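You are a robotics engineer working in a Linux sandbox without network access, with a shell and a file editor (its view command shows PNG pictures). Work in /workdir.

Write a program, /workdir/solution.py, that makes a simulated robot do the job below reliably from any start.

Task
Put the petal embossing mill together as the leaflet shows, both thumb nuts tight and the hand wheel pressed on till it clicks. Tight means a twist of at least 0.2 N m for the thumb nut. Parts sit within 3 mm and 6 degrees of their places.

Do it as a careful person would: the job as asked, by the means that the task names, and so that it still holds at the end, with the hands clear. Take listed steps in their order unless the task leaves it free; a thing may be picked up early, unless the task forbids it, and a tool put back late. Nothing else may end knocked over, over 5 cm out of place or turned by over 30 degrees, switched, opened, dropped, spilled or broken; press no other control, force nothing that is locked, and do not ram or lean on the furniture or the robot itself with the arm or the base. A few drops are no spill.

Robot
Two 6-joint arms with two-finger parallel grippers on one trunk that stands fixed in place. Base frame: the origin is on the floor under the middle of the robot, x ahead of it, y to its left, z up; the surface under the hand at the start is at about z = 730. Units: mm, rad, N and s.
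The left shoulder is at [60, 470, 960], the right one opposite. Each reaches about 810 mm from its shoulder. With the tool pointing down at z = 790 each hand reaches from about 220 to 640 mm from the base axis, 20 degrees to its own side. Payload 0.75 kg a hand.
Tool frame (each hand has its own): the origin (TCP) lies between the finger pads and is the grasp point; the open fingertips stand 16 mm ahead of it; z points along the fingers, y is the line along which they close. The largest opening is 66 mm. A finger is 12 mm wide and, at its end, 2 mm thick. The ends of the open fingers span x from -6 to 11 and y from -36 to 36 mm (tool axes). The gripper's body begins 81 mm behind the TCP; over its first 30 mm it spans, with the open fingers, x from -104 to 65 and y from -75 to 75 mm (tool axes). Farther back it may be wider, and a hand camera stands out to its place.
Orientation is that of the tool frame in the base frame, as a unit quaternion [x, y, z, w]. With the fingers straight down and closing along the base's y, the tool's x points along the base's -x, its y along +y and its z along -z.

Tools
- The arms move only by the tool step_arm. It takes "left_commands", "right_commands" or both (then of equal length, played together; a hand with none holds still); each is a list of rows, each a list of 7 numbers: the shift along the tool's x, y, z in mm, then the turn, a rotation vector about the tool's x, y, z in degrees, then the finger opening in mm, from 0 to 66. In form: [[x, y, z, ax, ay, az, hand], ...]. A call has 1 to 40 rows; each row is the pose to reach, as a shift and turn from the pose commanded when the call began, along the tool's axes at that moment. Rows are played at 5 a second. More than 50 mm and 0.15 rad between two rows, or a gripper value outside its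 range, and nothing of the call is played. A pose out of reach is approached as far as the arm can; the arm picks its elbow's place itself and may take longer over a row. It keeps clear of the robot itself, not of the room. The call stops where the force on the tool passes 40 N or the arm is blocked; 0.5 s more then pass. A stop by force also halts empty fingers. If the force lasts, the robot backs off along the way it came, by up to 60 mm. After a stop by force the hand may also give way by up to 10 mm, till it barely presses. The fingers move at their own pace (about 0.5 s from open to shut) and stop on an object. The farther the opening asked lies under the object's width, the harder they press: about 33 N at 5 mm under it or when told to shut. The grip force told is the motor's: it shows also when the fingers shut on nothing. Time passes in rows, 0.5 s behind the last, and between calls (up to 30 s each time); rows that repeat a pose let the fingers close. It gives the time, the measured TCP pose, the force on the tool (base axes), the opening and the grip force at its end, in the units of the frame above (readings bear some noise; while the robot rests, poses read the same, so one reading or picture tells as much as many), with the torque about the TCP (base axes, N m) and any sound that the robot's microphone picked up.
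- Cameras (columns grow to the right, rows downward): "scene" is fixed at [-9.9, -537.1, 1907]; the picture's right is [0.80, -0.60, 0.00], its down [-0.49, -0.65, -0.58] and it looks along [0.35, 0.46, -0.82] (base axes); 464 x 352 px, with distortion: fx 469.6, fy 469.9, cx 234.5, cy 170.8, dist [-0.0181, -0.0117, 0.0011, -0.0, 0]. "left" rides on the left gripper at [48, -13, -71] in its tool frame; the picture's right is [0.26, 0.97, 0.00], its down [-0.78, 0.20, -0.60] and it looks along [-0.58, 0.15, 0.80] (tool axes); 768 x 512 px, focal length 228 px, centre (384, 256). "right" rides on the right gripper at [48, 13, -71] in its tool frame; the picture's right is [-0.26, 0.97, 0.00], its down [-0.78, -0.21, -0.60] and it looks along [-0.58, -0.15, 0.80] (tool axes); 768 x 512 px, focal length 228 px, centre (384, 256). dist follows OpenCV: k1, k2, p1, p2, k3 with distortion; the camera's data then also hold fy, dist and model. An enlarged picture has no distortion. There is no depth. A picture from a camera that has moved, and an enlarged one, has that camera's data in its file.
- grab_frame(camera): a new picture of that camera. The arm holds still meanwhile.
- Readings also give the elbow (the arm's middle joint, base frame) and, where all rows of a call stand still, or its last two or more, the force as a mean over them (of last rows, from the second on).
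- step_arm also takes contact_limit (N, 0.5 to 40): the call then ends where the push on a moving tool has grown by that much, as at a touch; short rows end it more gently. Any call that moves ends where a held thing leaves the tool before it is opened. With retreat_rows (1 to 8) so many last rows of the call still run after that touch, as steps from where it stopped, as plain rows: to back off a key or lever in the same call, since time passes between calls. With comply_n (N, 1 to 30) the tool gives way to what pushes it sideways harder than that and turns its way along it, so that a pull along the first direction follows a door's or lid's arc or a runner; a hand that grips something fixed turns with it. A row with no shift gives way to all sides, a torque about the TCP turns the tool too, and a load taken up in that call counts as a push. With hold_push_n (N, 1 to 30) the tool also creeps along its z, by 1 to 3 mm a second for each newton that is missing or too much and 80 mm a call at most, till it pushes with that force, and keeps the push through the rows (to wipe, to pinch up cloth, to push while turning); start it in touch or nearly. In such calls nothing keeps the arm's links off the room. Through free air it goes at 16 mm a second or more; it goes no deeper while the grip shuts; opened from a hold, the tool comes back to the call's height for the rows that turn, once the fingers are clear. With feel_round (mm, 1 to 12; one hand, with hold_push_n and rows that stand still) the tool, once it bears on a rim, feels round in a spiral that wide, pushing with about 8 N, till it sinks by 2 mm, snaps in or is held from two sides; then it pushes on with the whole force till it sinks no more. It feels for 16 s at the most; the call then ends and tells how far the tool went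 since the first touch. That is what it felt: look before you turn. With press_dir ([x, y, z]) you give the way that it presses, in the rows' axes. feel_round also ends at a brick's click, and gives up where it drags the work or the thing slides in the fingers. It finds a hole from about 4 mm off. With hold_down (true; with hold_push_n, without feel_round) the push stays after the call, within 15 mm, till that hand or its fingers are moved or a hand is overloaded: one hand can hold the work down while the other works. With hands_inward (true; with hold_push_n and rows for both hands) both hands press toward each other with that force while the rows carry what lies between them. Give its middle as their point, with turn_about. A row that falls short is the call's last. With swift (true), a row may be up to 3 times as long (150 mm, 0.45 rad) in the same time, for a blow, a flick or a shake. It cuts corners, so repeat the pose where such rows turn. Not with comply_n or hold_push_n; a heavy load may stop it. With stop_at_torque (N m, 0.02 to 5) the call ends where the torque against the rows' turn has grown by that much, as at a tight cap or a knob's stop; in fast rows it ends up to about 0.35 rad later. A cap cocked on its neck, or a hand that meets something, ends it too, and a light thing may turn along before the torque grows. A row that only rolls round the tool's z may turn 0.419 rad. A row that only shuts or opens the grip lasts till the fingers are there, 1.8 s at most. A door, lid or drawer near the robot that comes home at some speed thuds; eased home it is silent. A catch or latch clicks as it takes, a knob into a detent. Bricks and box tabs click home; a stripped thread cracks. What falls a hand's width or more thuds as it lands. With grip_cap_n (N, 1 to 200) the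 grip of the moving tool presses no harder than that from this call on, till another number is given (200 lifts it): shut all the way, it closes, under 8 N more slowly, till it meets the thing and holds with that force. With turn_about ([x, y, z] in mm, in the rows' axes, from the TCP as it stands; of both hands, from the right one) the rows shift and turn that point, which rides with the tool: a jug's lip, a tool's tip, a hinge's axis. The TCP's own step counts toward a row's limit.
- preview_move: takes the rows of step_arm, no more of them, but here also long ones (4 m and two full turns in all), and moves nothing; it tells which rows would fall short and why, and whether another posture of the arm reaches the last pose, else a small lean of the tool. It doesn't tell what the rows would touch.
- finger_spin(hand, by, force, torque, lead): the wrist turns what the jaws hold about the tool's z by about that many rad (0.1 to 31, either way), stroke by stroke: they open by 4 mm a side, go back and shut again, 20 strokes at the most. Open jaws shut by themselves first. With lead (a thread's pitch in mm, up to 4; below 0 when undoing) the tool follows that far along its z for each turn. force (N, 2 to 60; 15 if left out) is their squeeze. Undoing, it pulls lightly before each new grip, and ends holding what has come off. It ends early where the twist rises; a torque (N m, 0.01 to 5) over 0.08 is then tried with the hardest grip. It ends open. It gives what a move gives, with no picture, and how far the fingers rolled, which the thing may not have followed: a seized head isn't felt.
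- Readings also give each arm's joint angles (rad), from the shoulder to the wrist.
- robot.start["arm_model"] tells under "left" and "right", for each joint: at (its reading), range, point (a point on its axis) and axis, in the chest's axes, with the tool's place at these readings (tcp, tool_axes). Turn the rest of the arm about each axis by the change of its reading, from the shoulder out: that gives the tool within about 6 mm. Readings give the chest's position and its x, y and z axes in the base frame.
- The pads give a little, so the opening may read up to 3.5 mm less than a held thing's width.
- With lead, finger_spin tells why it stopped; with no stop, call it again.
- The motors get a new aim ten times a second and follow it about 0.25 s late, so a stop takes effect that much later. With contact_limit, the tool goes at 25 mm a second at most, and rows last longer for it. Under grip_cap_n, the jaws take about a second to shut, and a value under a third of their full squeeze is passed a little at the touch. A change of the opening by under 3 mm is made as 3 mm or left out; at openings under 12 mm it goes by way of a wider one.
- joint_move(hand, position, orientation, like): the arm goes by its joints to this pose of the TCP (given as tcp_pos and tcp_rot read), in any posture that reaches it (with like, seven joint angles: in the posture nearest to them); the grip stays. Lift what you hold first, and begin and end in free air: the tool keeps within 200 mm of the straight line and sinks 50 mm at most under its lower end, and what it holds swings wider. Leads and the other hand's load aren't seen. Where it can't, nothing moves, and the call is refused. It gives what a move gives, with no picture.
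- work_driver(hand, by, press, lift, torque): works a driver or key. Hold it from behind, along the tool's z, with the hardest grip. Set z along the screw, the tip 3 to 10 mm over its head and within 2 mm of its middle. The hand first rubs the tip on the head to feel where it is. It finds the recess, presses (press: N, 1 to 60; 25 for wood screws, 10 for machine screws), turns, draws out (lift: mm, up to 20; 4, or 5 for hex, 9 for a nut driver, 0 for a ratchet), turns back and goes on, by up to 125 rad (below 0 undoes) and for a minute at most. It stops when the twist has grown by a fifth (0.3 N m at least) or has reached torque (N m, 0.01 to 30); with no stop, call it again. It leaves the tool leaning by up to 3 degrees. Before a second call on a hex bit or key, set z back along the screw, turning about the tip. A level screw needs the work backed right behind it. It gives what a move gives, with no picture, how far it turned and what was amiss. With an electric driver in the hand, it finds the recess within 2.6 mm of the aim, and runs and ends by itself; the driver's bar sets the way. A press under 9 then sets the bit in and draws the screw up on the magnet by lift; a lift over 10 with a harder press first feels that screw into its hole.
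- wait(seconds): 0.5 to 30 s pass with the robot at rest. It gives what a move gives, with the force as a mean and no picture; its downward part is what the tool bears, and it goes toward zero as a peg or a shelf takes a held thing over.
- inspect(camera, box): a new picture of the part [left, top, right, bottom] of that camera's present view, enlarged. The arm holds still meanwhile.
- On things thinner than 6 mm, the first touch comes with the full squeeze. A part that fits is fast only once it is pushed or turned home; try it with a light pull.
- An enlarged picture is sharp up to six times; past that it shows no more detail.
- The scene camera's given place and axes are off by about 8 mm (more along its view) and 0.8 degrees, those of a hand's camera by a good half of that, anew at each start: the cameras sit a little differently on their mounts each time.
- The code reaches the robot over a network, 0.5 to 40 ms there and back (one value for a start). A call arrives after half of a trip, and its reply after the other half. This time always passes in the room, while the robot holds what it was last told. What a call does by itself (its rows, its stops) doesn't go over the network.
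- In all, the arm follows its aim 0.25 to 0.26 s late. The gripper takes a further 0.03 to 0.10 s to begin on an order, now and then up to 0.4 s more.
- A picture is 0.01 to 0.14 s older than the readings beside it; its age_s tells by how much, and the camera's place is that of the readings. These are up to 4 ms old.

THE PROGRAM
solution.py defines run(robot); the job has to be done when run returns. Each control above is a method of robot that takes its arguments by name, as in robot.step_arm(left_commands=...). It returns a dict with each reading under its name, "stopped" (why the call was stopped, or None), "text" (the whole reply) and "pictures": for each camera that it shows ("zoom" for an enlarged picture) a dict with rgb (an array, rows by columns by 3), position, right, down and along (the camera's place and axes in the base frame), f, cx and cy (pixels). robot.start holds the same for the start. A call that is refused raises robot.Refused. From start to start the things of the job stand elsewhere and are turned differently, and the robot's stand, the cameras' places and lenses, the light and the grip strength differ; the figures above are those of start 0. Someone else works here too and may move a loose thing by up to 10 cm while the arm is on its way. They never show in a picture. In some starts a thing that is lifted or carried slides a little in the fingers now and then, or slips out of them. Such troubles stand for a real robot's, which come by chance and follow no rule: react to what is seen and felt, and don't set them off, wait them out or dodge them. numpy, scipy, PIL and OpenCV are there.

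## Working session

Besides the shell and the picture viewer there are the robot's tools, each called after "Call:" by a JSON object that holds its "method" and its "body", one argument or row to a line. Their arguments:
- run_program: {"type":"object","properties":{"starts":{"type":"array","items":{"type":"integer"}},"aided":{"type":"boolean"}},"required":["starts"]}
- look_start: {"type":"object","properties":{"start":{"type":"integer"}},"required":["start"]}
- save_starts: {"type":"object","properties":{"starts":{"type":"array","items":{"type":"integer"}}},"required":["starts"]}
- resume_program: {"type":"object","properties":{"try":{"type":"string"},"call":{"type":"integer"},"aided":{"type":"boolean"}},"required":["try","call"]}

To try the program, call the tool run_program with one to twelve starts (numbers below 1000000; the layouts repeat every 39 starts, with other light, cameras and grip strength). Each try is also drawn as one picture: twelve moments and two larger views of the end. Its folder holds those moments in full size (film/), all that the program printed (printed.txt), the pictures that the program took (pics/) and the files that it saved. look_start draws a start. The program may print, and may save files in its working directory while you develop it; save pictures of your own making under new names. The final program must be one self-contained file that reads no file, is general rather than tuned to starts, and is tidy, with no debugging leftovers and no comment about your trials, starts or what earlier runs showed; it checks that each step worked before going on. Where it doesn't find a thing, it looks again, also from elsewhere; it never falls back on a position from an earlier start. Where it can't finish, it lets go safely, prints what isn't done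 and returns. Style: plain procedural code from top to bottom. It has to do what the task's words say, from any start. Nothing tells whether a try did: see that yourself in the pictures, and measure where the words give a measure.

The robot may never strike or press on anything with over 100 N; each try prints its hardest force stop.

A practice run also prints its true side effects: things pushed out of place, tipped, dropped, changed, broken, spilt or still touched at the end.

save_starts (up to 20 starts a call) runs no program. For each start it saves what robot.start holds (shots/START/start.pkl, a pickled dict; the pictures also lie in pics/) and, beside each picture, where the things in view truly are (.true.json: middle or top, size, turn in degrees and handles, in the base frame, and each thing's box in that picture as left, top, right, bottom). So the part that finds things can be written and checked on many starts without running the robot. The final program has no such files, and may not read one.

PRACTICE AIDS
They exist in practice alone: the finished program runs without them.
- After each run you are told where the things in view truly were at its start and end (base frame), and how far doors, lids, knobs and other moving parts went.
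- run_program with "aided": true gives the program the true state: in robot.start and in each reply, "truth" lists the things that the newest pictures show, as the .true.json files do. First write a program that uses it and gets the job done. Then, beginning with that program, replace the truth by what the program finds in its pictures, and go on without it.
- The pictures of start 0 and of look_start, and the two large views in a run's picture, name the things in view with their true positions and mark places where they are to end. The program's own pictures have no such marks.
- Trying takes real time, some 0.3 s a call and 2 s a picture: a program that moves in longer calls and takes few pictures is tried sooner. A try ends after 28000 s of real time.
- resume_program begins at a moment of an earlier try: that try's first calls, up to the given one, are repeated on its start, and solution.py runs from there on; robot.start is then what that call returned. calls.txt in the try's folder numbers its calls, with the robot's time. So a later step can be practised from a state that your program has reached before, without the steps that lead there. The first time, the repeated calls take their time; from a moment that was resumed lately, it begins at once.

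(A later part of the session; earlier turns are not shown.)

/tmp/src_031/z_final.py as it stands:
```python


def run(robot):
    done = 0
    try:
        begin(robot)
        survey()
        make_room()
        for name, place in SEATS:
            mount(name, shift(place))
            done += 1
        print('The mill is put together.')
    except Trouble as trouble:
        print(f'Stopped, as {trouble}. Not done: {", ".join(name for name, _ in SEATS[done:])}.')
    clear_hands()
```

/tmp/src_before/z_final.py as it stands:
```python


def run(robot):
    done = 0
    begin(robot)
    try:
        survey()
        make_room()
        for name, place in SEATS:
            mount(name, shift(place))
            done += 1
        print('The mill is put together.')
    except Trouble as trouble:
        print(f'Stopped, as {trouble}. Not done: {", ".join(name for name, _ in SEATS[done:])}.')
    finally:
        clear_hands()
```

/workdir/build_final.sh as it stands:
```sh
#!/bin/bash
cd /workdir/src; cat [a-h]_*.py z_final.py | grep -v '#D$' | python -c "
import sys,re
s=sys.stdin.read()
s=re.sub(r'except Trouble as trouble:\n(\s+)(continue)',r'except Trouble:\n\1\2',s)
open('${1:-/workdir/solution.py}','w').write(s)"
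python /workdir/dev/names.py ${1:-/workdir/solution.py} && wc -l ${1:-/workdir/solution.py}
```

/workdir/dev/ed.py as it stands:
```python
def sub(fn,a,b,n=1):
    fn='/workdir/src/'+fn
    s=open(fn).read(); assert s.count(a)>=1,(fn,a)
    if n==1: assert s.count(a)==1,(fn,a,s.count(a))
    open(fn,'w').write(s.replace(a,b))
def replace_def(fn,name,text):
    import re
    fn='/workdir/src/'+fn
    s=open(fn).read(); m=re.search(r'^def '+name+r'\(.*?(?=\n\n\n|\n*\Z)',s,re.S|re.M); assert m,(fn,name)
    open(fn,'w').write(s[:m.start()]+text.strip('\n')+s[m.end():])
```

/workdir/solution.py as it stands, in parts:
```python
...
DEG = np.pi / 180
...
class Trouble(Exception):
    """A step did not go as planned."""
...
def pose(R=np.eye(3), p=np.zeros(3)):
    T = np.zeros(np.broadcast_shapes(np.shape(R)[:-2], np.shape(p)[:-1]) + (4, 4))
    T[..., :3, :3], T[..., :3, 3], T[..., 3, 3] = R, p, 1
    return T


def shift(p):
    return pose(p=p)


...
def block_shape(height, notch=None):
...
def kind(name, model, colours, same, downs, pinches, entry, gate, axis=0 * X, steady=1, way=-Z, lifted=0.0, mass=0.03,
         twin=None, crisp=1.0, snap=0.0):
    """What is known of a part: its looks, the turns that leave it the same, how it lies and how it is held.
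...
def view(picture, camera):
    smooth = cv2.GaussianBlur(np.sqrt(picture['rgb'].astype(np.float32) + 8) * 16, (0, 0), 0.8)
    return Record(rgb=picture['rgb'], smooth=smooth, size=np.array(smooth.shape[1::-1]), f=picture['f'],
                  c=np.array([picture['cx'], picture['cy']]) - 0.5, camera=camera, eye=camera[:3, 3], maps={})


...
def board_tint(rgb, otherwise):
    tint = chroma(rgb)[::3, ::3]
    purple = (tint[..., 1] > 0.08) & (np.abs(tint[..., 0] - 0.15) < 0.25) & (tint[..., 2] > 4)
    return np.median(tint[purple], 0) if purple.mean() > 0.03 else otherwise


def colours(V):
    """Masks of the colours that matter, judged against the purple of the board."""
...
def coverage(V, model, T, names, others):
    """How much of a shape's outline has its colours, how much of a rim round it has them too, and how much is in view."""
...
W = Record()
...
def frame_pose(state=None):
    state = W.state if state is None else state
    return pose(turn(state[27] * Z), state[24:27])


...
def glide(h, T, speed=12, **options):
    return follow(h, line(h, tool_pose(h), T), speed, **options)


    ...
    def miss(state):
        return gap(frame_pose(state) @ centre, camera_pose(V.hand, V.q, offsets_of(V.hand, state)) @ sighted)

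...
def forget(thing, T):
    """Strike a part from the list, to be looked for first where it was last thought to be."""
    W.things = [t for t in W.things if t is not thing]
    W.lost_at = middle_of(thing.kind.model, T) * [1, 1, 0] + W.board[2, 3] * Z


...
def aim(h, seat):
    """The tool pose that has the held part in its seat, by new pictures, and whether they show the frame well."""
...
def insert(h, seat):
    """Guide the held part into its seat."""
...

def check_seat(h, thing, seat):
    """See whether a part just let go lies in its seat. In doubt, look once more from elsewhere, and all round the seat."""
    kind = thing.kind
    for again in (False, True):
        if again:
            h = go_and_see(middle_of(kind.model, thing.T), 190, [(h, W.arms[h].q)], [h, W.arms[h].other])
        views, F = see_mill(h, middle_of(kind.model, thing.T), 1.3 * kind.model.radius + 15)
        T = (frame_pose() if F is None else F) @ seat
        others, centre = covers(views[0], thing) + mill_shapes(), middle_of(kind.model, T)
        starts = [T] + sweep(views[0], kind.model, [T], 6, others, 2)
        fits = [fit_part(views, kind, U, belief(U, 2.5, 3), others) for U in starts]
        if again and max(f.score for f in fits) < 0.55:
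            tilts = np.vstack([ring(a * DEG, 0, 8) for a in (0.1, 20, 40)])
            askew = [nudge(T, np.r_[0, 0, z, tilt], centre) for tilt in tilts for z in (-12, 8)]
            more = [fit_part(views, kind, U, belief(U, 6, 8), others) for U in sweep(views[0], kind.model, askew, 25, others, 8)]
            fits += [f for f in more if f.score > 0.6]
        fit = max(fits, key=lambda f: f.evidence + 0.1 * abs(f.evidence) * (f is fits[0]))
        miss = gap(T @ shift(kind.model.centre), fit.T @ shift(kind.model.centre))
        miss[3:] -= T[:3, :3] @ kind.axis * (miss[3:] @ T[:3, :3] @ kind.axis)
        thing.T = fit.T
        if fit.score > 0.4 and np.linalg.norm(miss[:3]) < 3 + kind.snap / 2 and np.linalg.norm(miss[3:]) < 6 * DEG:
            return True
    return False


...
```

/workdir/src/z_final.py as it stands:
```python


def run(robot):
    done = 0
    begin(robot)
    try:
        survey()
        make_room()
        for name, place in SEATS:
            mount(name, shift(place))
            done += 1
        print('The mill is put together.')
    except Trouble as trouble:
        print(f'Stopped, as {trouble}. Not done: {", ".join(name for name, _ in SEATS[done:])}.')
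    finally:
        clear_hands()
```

```bash
cd /workdir; cp solution.py dev/sol_047.py; python3 - <<'E'
import sys,glob
sys.path.insert(0,'/workdir/dev')
from ed import *
f=[p for p in glob.glob('/workdir/src/*.py') if 'def check_seat' in open(p).read()]
print(f)
s=open(f[0]).read()
a='''    """See whether a part just let go lies in its seat. In doubt, look once more from elsewhere, and all round the seat."""
'''
b='''    """See whether a part just let go lies in its seat. In doubt, look once more from elsewhere, and all round the seat.

    A pressure block has the outline of the bearing block under it, so its red has to show as well.
    """
'''
assert s.count(a)==1
s=s.replace(a,b)
a='''        if fit.score > 0.4 and np.linalg.norm(miss[:3]) < 3 + kind.snap / 2 and np.linalg.norm(miss[3:]) < 6 * DEG:
'''
b='''        if 'red' in kind.colours and coverage(views[0], kind.model, fit.T, ['red'], views[0].own)[0] < 0.25:
            if again:
                forget(thing, T)
        elif fit.score > 0.4 and np.linalg.norm(miss[:3]) < 3 + kind.snap / 2 and np.linalg.norm(miss[3:]) < 6 * DEG:
'''
assert s.count(a)==1
s=s.replace(a,b)
open(f[0],'w').write(s)
E
./build_final.sh; diff dev/sol_047.py solution.py
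cat > dev/t_red2.py <<'E'
import sys,json
import numpy as np, cv2
from PIL import Image, ImageDraw
sys.path.insert(0,'/workdir')
import solution as S
rows=json.load(open('/tmp/red.json'))
def load(f): return np.array(Image.open(f).convert('RGB'))
items=[]
for r in rows:
    for p,q in zip(r,r[1:]):
        if q[0]-p[0] in (4,5) and q[3]<p[3]: items.append((q[1],q[2]))
items+=[('runs/047_start394/pics/337_zoom.png','runs/047_start394/pics/338_left.png'),('runs/047_start394/pics/341_zoom.png','runs/047_start394/pics/342_left.png')]
model=S.block_shape(16)
Wd,H=300,200
im=Image.new('RGB',(Wd*5,H*((len(items)+4)//5))); d=ImageDraw.Draw(im)
for i,(a,b) in enumerate(items):
    j=json.load(open(a[:-4]+'.json')); j['rgb']=load(a)
    cam=S.pose(np.array([j[k] for k in ('right','down','along')]).T,j['position'])
    V=S.view(j,cam); V.tint=S.board_tint(load(b),None)
    red=S.colours(V)['red']
    ray=cam[:3,:3]@np.r_[(V.size/2-V.c)/V.f,1]
    away=min(43,1e9); dist=V.f*(1.3*model.radius+15)/(V.size[1]/2)*np.linalg.norm(ray)
    T=S.shift(V.eye+ray*dist/np.linalg.norm(ray)**0-model.centre)
    share=S.coverage(V,model,T,['red'],[])[0]
    h,w=red.shape
    print(a,round(share,2),round(red[h//4:3*h//4,w//3:2*w//3].mean(),2))
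    p=j['rgb'].copy(); e=cv2.morphologyEx(red.astype(np.uint8),cv2.MORPH_GRADIENT,np.ones((5,5)))>0; p[e]=(255,255,0)
    t=Image.fromarray(p); t.thumbnail((Wd,H)); im.paste(t,((i%5)*Wd,(i//5)*H)); d.text(((i%5)*Wd+3,(i//5)*H+3),a[14:17]+' '+a[23:26],fill=(0,255,255))
im.save('/tmp/red.png')
E
python3 dev/t_red2.py
```

```text
['/workdir/src/g_steps.py']
attributes never set: set()
2186 /workdir/solution.py
1970c1970,1973
<     """See whether a part just let go lies in its seat. In doubt, look once more from elsewhere, and all round the seat."""
---
>     """See whether a part just let go lies in its seat. In doubt, look once more from elsewhere, and all round the seat.
> 
>     A pressure block has the outline of the bearing block under it, so its red has to show as well.
>     """
1989c1992,1995
<         if fit.score > 0.4 and np.linalg.norm(miss[:3]) < 3 + kind.snap / 2 and np.linalg.norm(miss[3:]) < 6 * DEG:
---
>         if 'red' in kind.colours and coverage(views[0], kind.model, fit.T, ['red'], views[0].own)[0] < 0.25:
>             if again:
>                 forget(thing, T)
>         elif fit.score > 0.4 and np.linalg.norm(miss[:3]) < 3 + kind.snap / 2 and np.linalg.norm(miss[3:]) < 6 * DEG:
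runs/047_start391/pics/357_zoom.png 0.87 0.29
runs/047_start391/pics/421_zoom.png 0.86 0.3
runs/047_start394/pics/417_zoom.png 0.85 0.29
runs/047_start396/pics/292_zoom.png 0.91 0.3
runs/047_start396/pics/332_zoom.png 0.95 0.3
runs/047_start401/pics/303_zoom.png 0.78 0.3
runs/047_start401/pics/367_zoom.png 0.87 0.31
runs/047_start403/pics/344_zoom.png 0.95 0.3
runs/047_start403/pics/409_zoom.png 0.87 0.3
runs/047_start406/pics/318_zoom.png 0.73 0.28
runs/047_start406/pics/376_zoom.png 0.85 0.3
runs/047_start409/pics/285_zoom.png 0.84 0.3
runs/047_start409/pics/320_zoom.png 0.86 0.31
runs/047_start414/pics/362_zoom.png 0.75 0.27
runs/047_start414/pics/450_zoom.png 0.86 0.29
runs/047_start417/pics/352_zoom.png 0.86 0.3
runs/047_start417/pics/394_zoom.png 0.93 0.3
runs/047_start421/pics/330_zoom.png 0.8 0.28
runs/047_start421/pics/368_zoom.png 0.84 0.29
runs/047_start422/pics/352_zoom.png 0.92 0.31
runs/047_start422/pics/394_zoom.png 0.86 0.31
runs/047_start424/pics/311_zoom.png 0.87 0.3
runs/047_start424/pics/380_zoom.png 0.86 0.29
runs/047_start394/pics/337_zoom.png 0.0 0.01
runs/047_start394/pics/341_zoom.png 0.0 0.0
```

View /tmp/red.png

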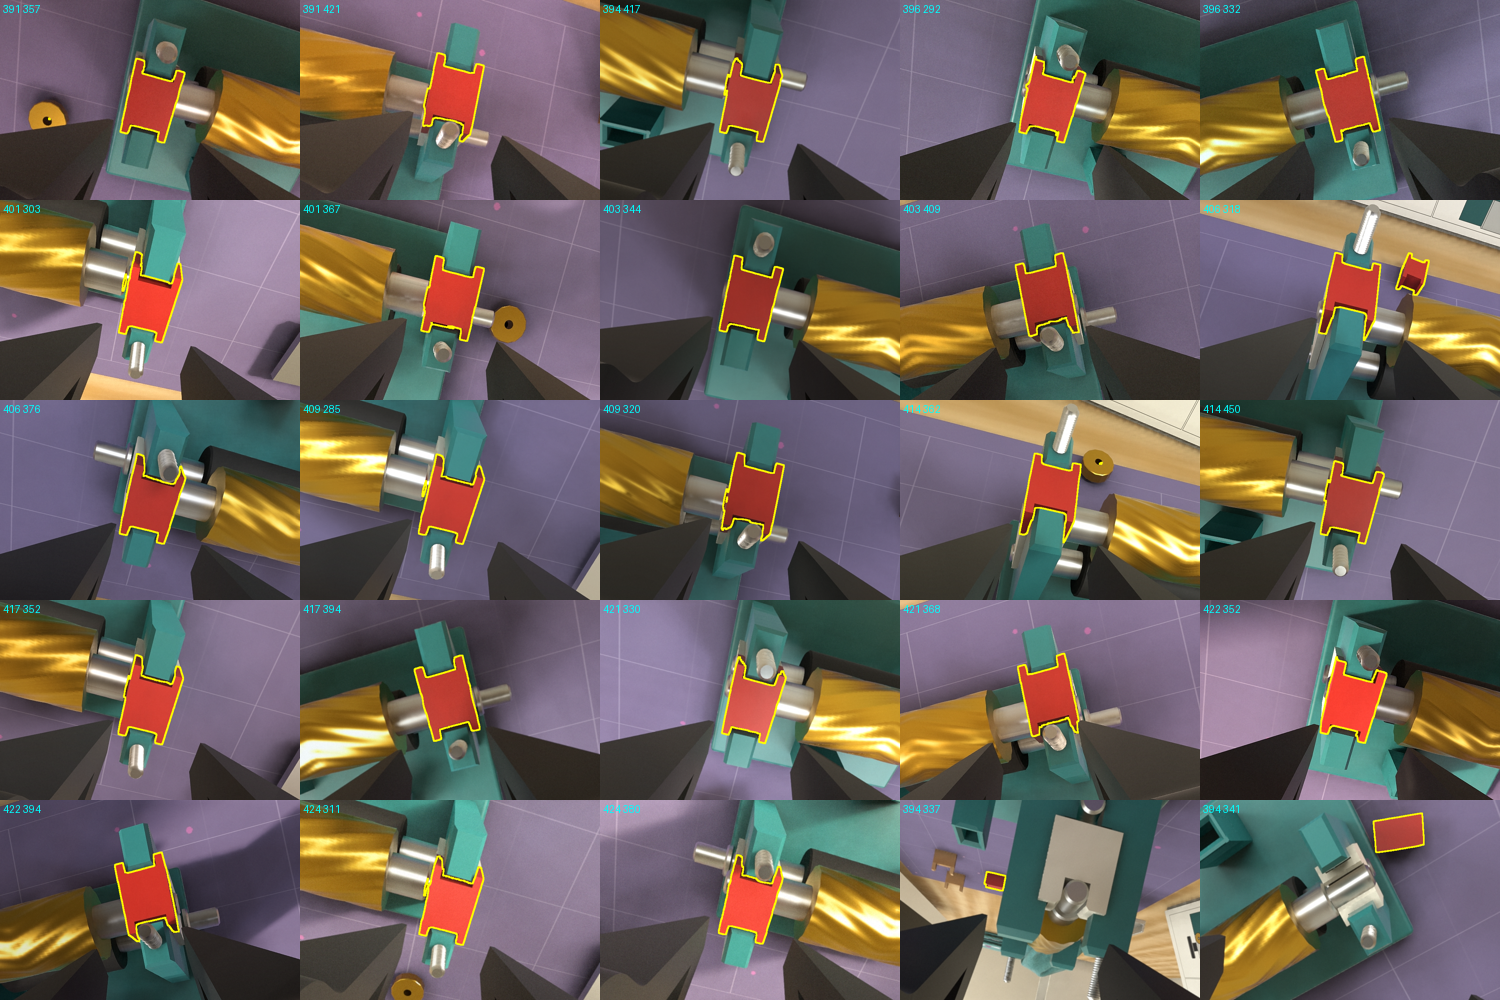

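```bash
cd /workdir; for d in runs/047_start394 runs/047_start409 runs/042_start198; do echo $d; stat -c '%y' $d/solution.py; ls -l --time-style=+%T $d/pics | awk '/png/{print $7,$6}' | sort -n | awk 'NR%32==1' | tr '\n' ';'; echo; done
```

```text
runs/047_start394
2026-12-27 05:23:53.041979200 +0000
000_left.png 00:00:00;062_zoom.png 00:00:00;168_zoom.png 00:00:00;286_zoom.png 00:00:00;429_left.png 00:00:00;560_zoom.png 00:00:00;720_zoom.png 00:00:00;855_zoom.png 00:00:00;
runs/047_start409
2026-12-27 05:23:55.420126944 +0000
000_left.png 00:00:00;058_zoom.png 00:00:00;167_left.png 00:00:00;285_zoom.png 00:00:00;394_left.png 00:00:00;523_zoom.png 00:00:00;680_right.png 00:00:00;
runs/042_start198
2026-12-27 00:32:17.135189756 +0000
294_zoom.png 00:00:00;435_left.png 00:00:00;545_zoom.png 00:00:00;698_zoom.png 00:00:00;841_zoom.png 00:00:00;969_right.png 00:00:00;
```

```bash
cd /workdir; cp solution.py dev/sol_final.py; cat >> solution.py <<'E'


_insert, _mount, _run, _coverage, PRACTICE = insert, mount, run, coverage, {}


def insert(h, seat):
    if PRACTICE and W.arms[h].held.kind.name == 'pressure block' and not PRACTICE.get('dropped') \
            and np.linalg.norm(frame_pose()[:2, 3] - [397, 180]) > 14:
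        PRACTICE['dropped'] = True
        print('practice: letting the block go beside its seat')
        T = aim(h, seat)[0]
        glide(h, shift(frame_pose()[:3, :3] @ [0, 27, 36]) @ T, 7)
        glide(h, shift(frame_pose()[:3, :3] @ [0, 27, 20]) @ T, 7)
        return
    _insert(h, seat)


def coverage(V, model, T, names, others):
    result = _coverage(V, model, T, names, others)
    if PRACTICE and names == ['red']:
        print('practice: red share', round(float(result[0]), 2))
    return result


def mount(name, seat):
    if PRACTICE and name == 'bridge plate':
        raise Trouble('the practice ends here')
    _mount(name, seat)


def run(robot):
    if 'truth' in robot.start:
        PRACTICE['on'] = True
    _run(robot)
E
python3 -c "import solution"
```

```text
(no output)
```

Call:
{"method": "run_program", "body": {
  "starts": [394,409,401,424],
  "aided": true
}}

```text
start 394: the program ran to its end; ended at 796 s after 554 calls; force stops 0; side effects: none; picture: runs/048_start394/film.png
truly, at the start (base frame, mm): rubber roller middle [290.0, 460.0, 763.0], turned 140.0 degrees; brass vein roller middle [290.0, -110.0, 763.0], turned 179.0 degrees; bearing block middle [526.0, 237.0, 755.0], turned 0.0 degrees; bearing block middle [287.0, 191.0, 755.0], turned -123.0 degrees; pressure block middle [350.0, -114.0, 747.0], turned 93.0 degrees; bridge plate middle [470.0, 450.0, 753.0], turned -90.0 degrees; feed table middle [505.0, -59.0, 761.0], turned 178.0 degrees; thumb nut middle [525.0, 174.0, 746.0], turned -45.0 degrees; thumb nut middle [366.0, 296.0, 746.0], turned -71.0 degrees; hand wheel middle [450.0, -156.0, 773.0], turned 90.0 degrees; mill frame middle [396.0, 180.0, 806.0], turned -90.0 degrees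; purple craft board middle [380.0, 180.0, 751.0], turned -90.0 degrees; embossing mill leaflet middle [699.0, 97.0, 863.0], turned -97.0 degrees
truly, at the end (base frame, mm): rubber roller middle [410.0, 170.0, 797.0], turned 0.0 degrees; brass vein roller middle [410.0, 180.0, 833.0], turned 0.0 degrees; bearing block middle [410.0, 118.0, 822.0], turned 90.0 degrees; pressure block middle [410.0, 242.0, 846.0], turned 90.0 degrees; bearing block middle [410.0, 242.0, 822.0], turned -90.0 degrees; pressure block middle [410.0, 117.0, 846.0], turned 90.0 degrees; bridge plate middle [470.0, 450.0, 753.0], turned -90.0 degrees; feed table middle [505.0, -59.0, 761.0], turned 178.0 degrees; thumb nut middle [525.0, 174.0, 746.0], turned -45.0 degrees; thumb nut middle [366.0, 296.0, 746.0], turned -71.0 degrees; hand wheel middle [450.0, -156.0, 773.0], turned 90.0 degrees; teal painting shirt middle [472.0, -579.0, 762.0], its own corners (two of the hem, then the upper outer ends) [[551.0, -575.0, 731.0], [479.0, -583.0, 731.0], [423.0, -481.0, 731.0], [527.0, -656.0, 731.0]], the middle of its top edge [388.0, -557.0, 735.0], 20% lying open; mill frame middle [396.0, 180.0, 806.0], turned -90.0 degrees; purple craft board middle [380.0, 180.0, 751.0], turned -90.0 degrees
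Trying again, as the bearing block is not where it was.
practice: letting the block go beside its seat
practice: red share 0.0
practice: red share 0.0
Trying again, as the pressure block does not sit right.
practice: red share 0.91
practice: red share 0.89
Stopped, as the practice ends here. Not done: bridge plate, thumb nut, thumb nut, hand wheel, feed table.

start 409: the program ran to its end; ended at 440 s after 341 calls; force stops 0; side effects: none; picture: runs/048_start409/film.png
truly, at the start (base frame, mm): rubber roller middle [390.0, 460.0, 763.0], turned 119.0 degrees; brass vein roller middle [390.0, -110.0, 763.0], turned 175.0 degrees; bearing block middle [359.0, 231.0, 755.0], turned 23.0 degrees; pressure block middle [507.0, 424.0, 747.0], turned -77.0 degrees; bearing block middle [583.0, 297.0, 755.0], turned 128.0 degrees; pressure block middle [302.0, 143.0, 744.0], turned 98.0 degrees; bridge plate middle [570.0, 450.0, 753.0], turned -90.0 degrees; feed table middle [641.0, -165.0, 761.0], turned -94.0 degrees; thumb nut middle [336.0, 433.0, 746.0], turned -84.0 degrees; thumb nut middle [312.0, -62.0, 746.0], turned -17.0 degrees; hand wheel middle [550.0, -156.0, 773.0], turned 90.0 degrees; mill frame middle [496.0, 180.0, 806.0], turned -90.0 degrees; purple craft board middle [480.0, 180.0, 751.0], turned -90.0 degrees
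truly, at the end (base frame, mm): rubber roller middle [509.0, 170.0, 797.0], turned 0.0 degrees; brass vein roller middle [509.0, 179.0, 833.0], turned -180.0 degrees; bearing block middle [510.0, 118.0, 822.0], turned 90.0 degrees; pressure block middle [510.0, 242.0, 846.0], turned -90.0 degrees; bearing block middle [510.0, 242.0, 822.0], turned 90.0 degrees; pressure block middle [510.0, 118.0, 846.0], turned -90.0 degrees; bridge plate middle [570.0, 450.0, 753.0], turned -90.0 degrees; feed table middle [641.0, -165.0, 761.0], turned -94.0 degrees; thumb nut middle [336.0, 433.0, 746.0], turned -84.0 degrees; thumb nut middle [312.0, -62.0, 746.0], turned -17.0 degrees; hand wheel middle [550.0, -156.0, 773.0], turned 90.0 degrees; teal painting shirt middle [572.0, -579.0, 762.0], its own corners (two of the hem, then the upper outer ends) [[651.0, -575.0, 731.0], [579.0, -583.0, 731.0], [523.0, -481.0, 731.0], [627.0, -656.0, 731.0]], the middle of its top edge [488.0, -557.0, 735.0], 20% lying open; mill frame middle [496.0, 180.0, 806.0], turned -90.0 degrees; purple craft board middle [480.0, 180.0, 751.0], turned -90.0 degrees
practice: letting the block go beside its seat
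practice: red share 0.0
practice: red share 0.0
Trying again, as the pressure block does not sit right.
practice: red share 0.88
practice: red share 0.95
Stopped, as the practice ends here. Not done: bridge plate, thumb nut, thumb nut, hand wheel, feed table.

start 401: the program ran to its end; ended at 599 s after 427 calls; force stops 0; side effects: none; picture: runs/048_start401/film.png
truly, at the start (base frame, mm): rubber roller middle [390.0, 410.0, 763.0], turned 117.0 degrees; brass vein roller middle [390.0, -160.0, 763.0], turned 173.0 degrees; bearing block middle [482.0, 448.0, 755.0], turned 30.0 degrees; pressure block middle [383.0, 205.0, 747.0], turned -121.0 degrees; bearing block middle [621.0, -252.0, 755.0], turned -113.0 degrees; pressure block middle [549.0, -154.0, 747.0], turned -118.0 degrees; bridge plate middle [570.0, 400.0, 753.0], turned -90.0 degrees; feed table middle [347.0, 66.0, 761.0], turned -89.0 degrees; thumb nut middle [429.0, -21.0, 746.0], turned 168.0 degrees; thumb nut middle [511.0, 16.0, 746.0], turned -104.0 degrees; hand wheel middle [550.0, -206.0, 773.0], turned 90.0 degrees; mill frame middle [496.0, 130.0, 806.0], turned -90.0 degrees; purple craft board middle [480.0, 130.0, 751.0], turned -90.0 degrees
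truly, at the end (base frame, mm): rubber roller middle [510.0, 121.0, 797.0], turned 0.0 degrees; brass vein roller middle [510.0, 129.0, 833.0], turned 0.0 degrees; bearing block middle [510.0, 192.0, 822.0], turned 90.0 degrees; pressure block middle [510.0, 192.0, 846.0], turned -90.0 degrees; bearing block middle [510.0, 68.0, 822.0], turned 90.0 degrees; pressure block middle [510.0, 68.0, 846.0], turned 90.0 degrees; bridge plate middle [570.0, 400.0, 753.0], turned -90.0 degrees; feed table middle [347.0, 66.0, 761.0], turned -89.0 degrees; thumb nut middle [429.0, -21.0, 746.0], turned 168.0 degrees; thumb nut middle [511.0, 16.0, 746.0], turned -104.0 degrees; hand wheel middle [550.0, -206.0, 773.0], turned 90.0 degrees; teal painting shirt middle [572.0, -629.0, 762.0], its own corners (two of the hem, then the upper outer ends) [[651.0, -625.0, 731.0], [579.0, -633.0, 731.0], [523.0, -531.0, 731.0], [627.0, -706.0, 731.0]], the middle of its top edge [488.0, -607.0, 735.0], 20% lying open; mill frame middle [496.0, 130.0, 806.0], turned -90.0 degrees; purple craft board middle [480.0, 130.0, 751.0], turned -90.0 degrees
practice: letting the block go beside its seat
practice: red share 0.0
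practice: red share 0.0
Trying again, as the pressure block does not sit right.
practice: red share 0.92
practice: red share 0.95
Stopped, as the practice ends here. Not done: bridge plate, thumb nut, thumb nut, hand wheel, feed table.

start 424: the program ran to its end; ended at 482 s after 366 calls; force stops 0; side effects: none; picture: runs/048_start424/film.png
truly, at the start (base frame, mm): rubber roller middle [290.0, 461.0, 763.0], turned 133.0 degrees; brass vein roller middle [290.0, -110.0, 763.0], turned -179.0 degrees; bearing block middle [351.0, 517.0, 755.0], turned -25.0 degrees; pressure block middle [227.0, 541.0, 747.0], turned 146.0 degrees; bearing block middle [218.0, 33.0, 755.0], turned -110.0 degrees; pressure block middle [247.0, -148.0, 747.0], turned 161.0 degrees; bridge plate middle [470.0, 450.0, 753.0], turned -90.0 degrees; feed table middle [515.0, 27.0, 761.0], turned -16.0 degrees; thumb nut middle [524.0, 234.0, 746.0], turned -158.0 degrees; thumb nut middle [257.0, 162.0, 746.0], turned -47.0 degrees; hand wheel middle [450.0, -156.0, 773.0], turned 90.0 degrees; mill frame middle [396.0, 180.0, 806.0], turned -90.0 degrees; purple craft board middle [380.0, 180.0, 751.0], turned -90.0 degrees
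truly, at the end (base frame, mm): rubber roller middle [409.0, 170.0, 797.0], turned 0.0 degrees; brass vein roller middle [410.0, 179.0, 833.0], turned 0.0 degrees; bearing block middle [410.0, 242.0, 822.0], turned -90.0 degrees; pressure block middle [410.0, 242.0, 846.0], turned 90.0 degrees; bearing block middle [410.0, 118.0, 822.0], turned 90.0 degrees; pressure block middle [410.0, 118.0, 846.0], turned -90.0 degrees; bridge plate middle [470.0, 450.0, 753.0], turned -90.0 degrees; feed table middle [515.0, 27.0, 761.0], turned -16.0 degrees; thumb nut middle [524.0, 234.0, 746.0], turned -158.0 degrees; thumb nut middle [257.0, 162.0, 746.0], turned -47.0 degrees; hand wheel middle [450.0, -156.0, 773.0], turned 90.0 degrees; teal painting shirt middle [472.0, -579.0, 762.0], its own corners (two of the hem, then the upper outer ends) [[551.0, -574.0, 731.0], [479.0, -583.0, 731.0], [423.0, -481.0, 731.0], [527.0, -656.0, 731.0]], the middle of its top edge [388.0, -557.0, 735.0], 20% lying open; mill frame middle [396.0, 180.0, 806.0], turned -90.0 degrees; purple craft board middle [380.0, 180.0, 751.0], turned -90.0 degrees; embossing mill leaflet middle [701.0, 280.0, 863.0], turned -89.0 degrees
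Trying again, as the bearing block is not where it was.
practice: red share 0.91
practice: red share 0.9
Stopped, as the practice ends here. Not done: bridge plate, thumb nut, thumb nut, hand wheel, feed table.
```

```bash
cd /workdir; cp dev/sol_final.py solution.py; ./build_final.sh /tmp/rebuilt.py; cmp solution.py /tmp/rebuilt.py && echo same-as-build; diff dev/sol_047.py solution.py; grep -n -i -E "practice|truth|open\(|pickle|#D|start [0-9]" solution.py; head -n $(wc -l < solution.py) runs/048_start394/solution.py | cmp - solution.py && echo tested-code-identical; python3 -c "import solution; print(solution.run)"; tail -15 solution.py
```

```text
attributes never set: set()
2186 /tmp/rebuilt.py
same-as-build
1970c1970,1973
<     """See whether a part just let go lies in its seat. In doubt, look once more from elsewhere, and all round the seat."""
---
>     """See whether a part just let go lies in its seat. In doubt, look once more from elsewhere, and all round the seat.
> 
>     A pressure block has the outline of the bearing block under it, so its red has to show as well.
>     """
1989c1992,1995
<         if fit.score > 0.4 and np.linalg.norm(miss[:3]) < 3 + kind.snap / 2 and np.linalg.norm(miss[3:]) < 6 * DEG:
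---
>         if 'red' in kind.colours and coverage(views[0], kind.model, fit.T, ['red'], views[0].own)[0] < 0.25:
>             if again:
>                 forget(thing, T)
>         elif fit.score > 0.4 and np.linalg.norm(miss[:3]) < 3 + kind.snap / 2 and np.linalg.norm(miss[3:]) < 6 * DEG:
tested-code-identical
<function run at 0x7f183b063240>

def run(robot):
    done = 0
    begin(robot)
    try:
        survey()
        make_room()
        for name, place in SEATS:
            mount(name, shift(place))
            done += 1
        print('The mill is put together.')
    except Trouble as trouble:
        print(f'Stopped, as {trouble}. Not done: {", ".join(name for name, _ in SEATS[done:])}.')
    finally:
        clear_hands()
```

View /workdir/runs/048_start394/film.png

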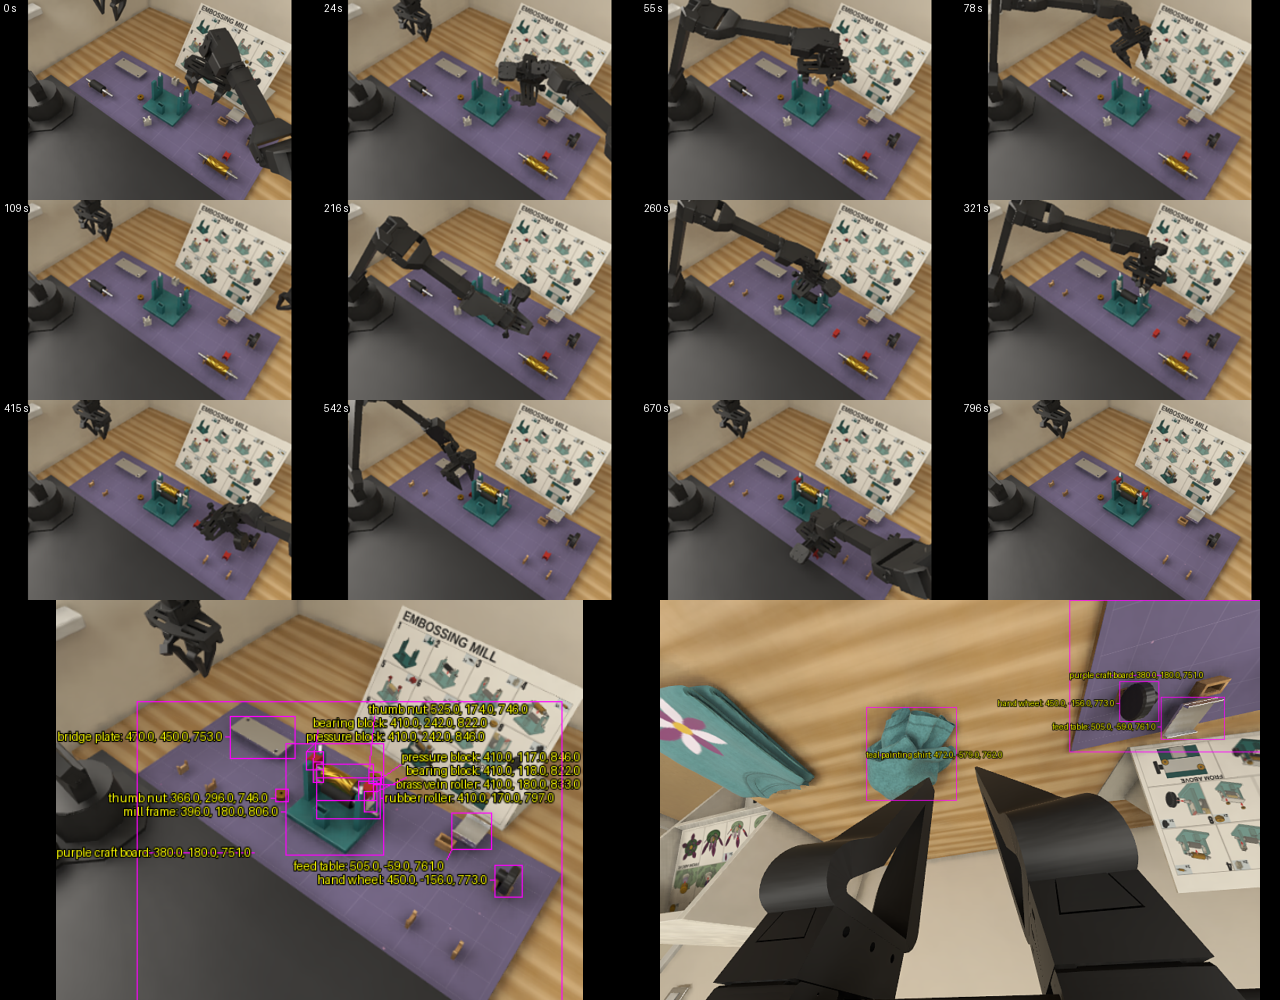

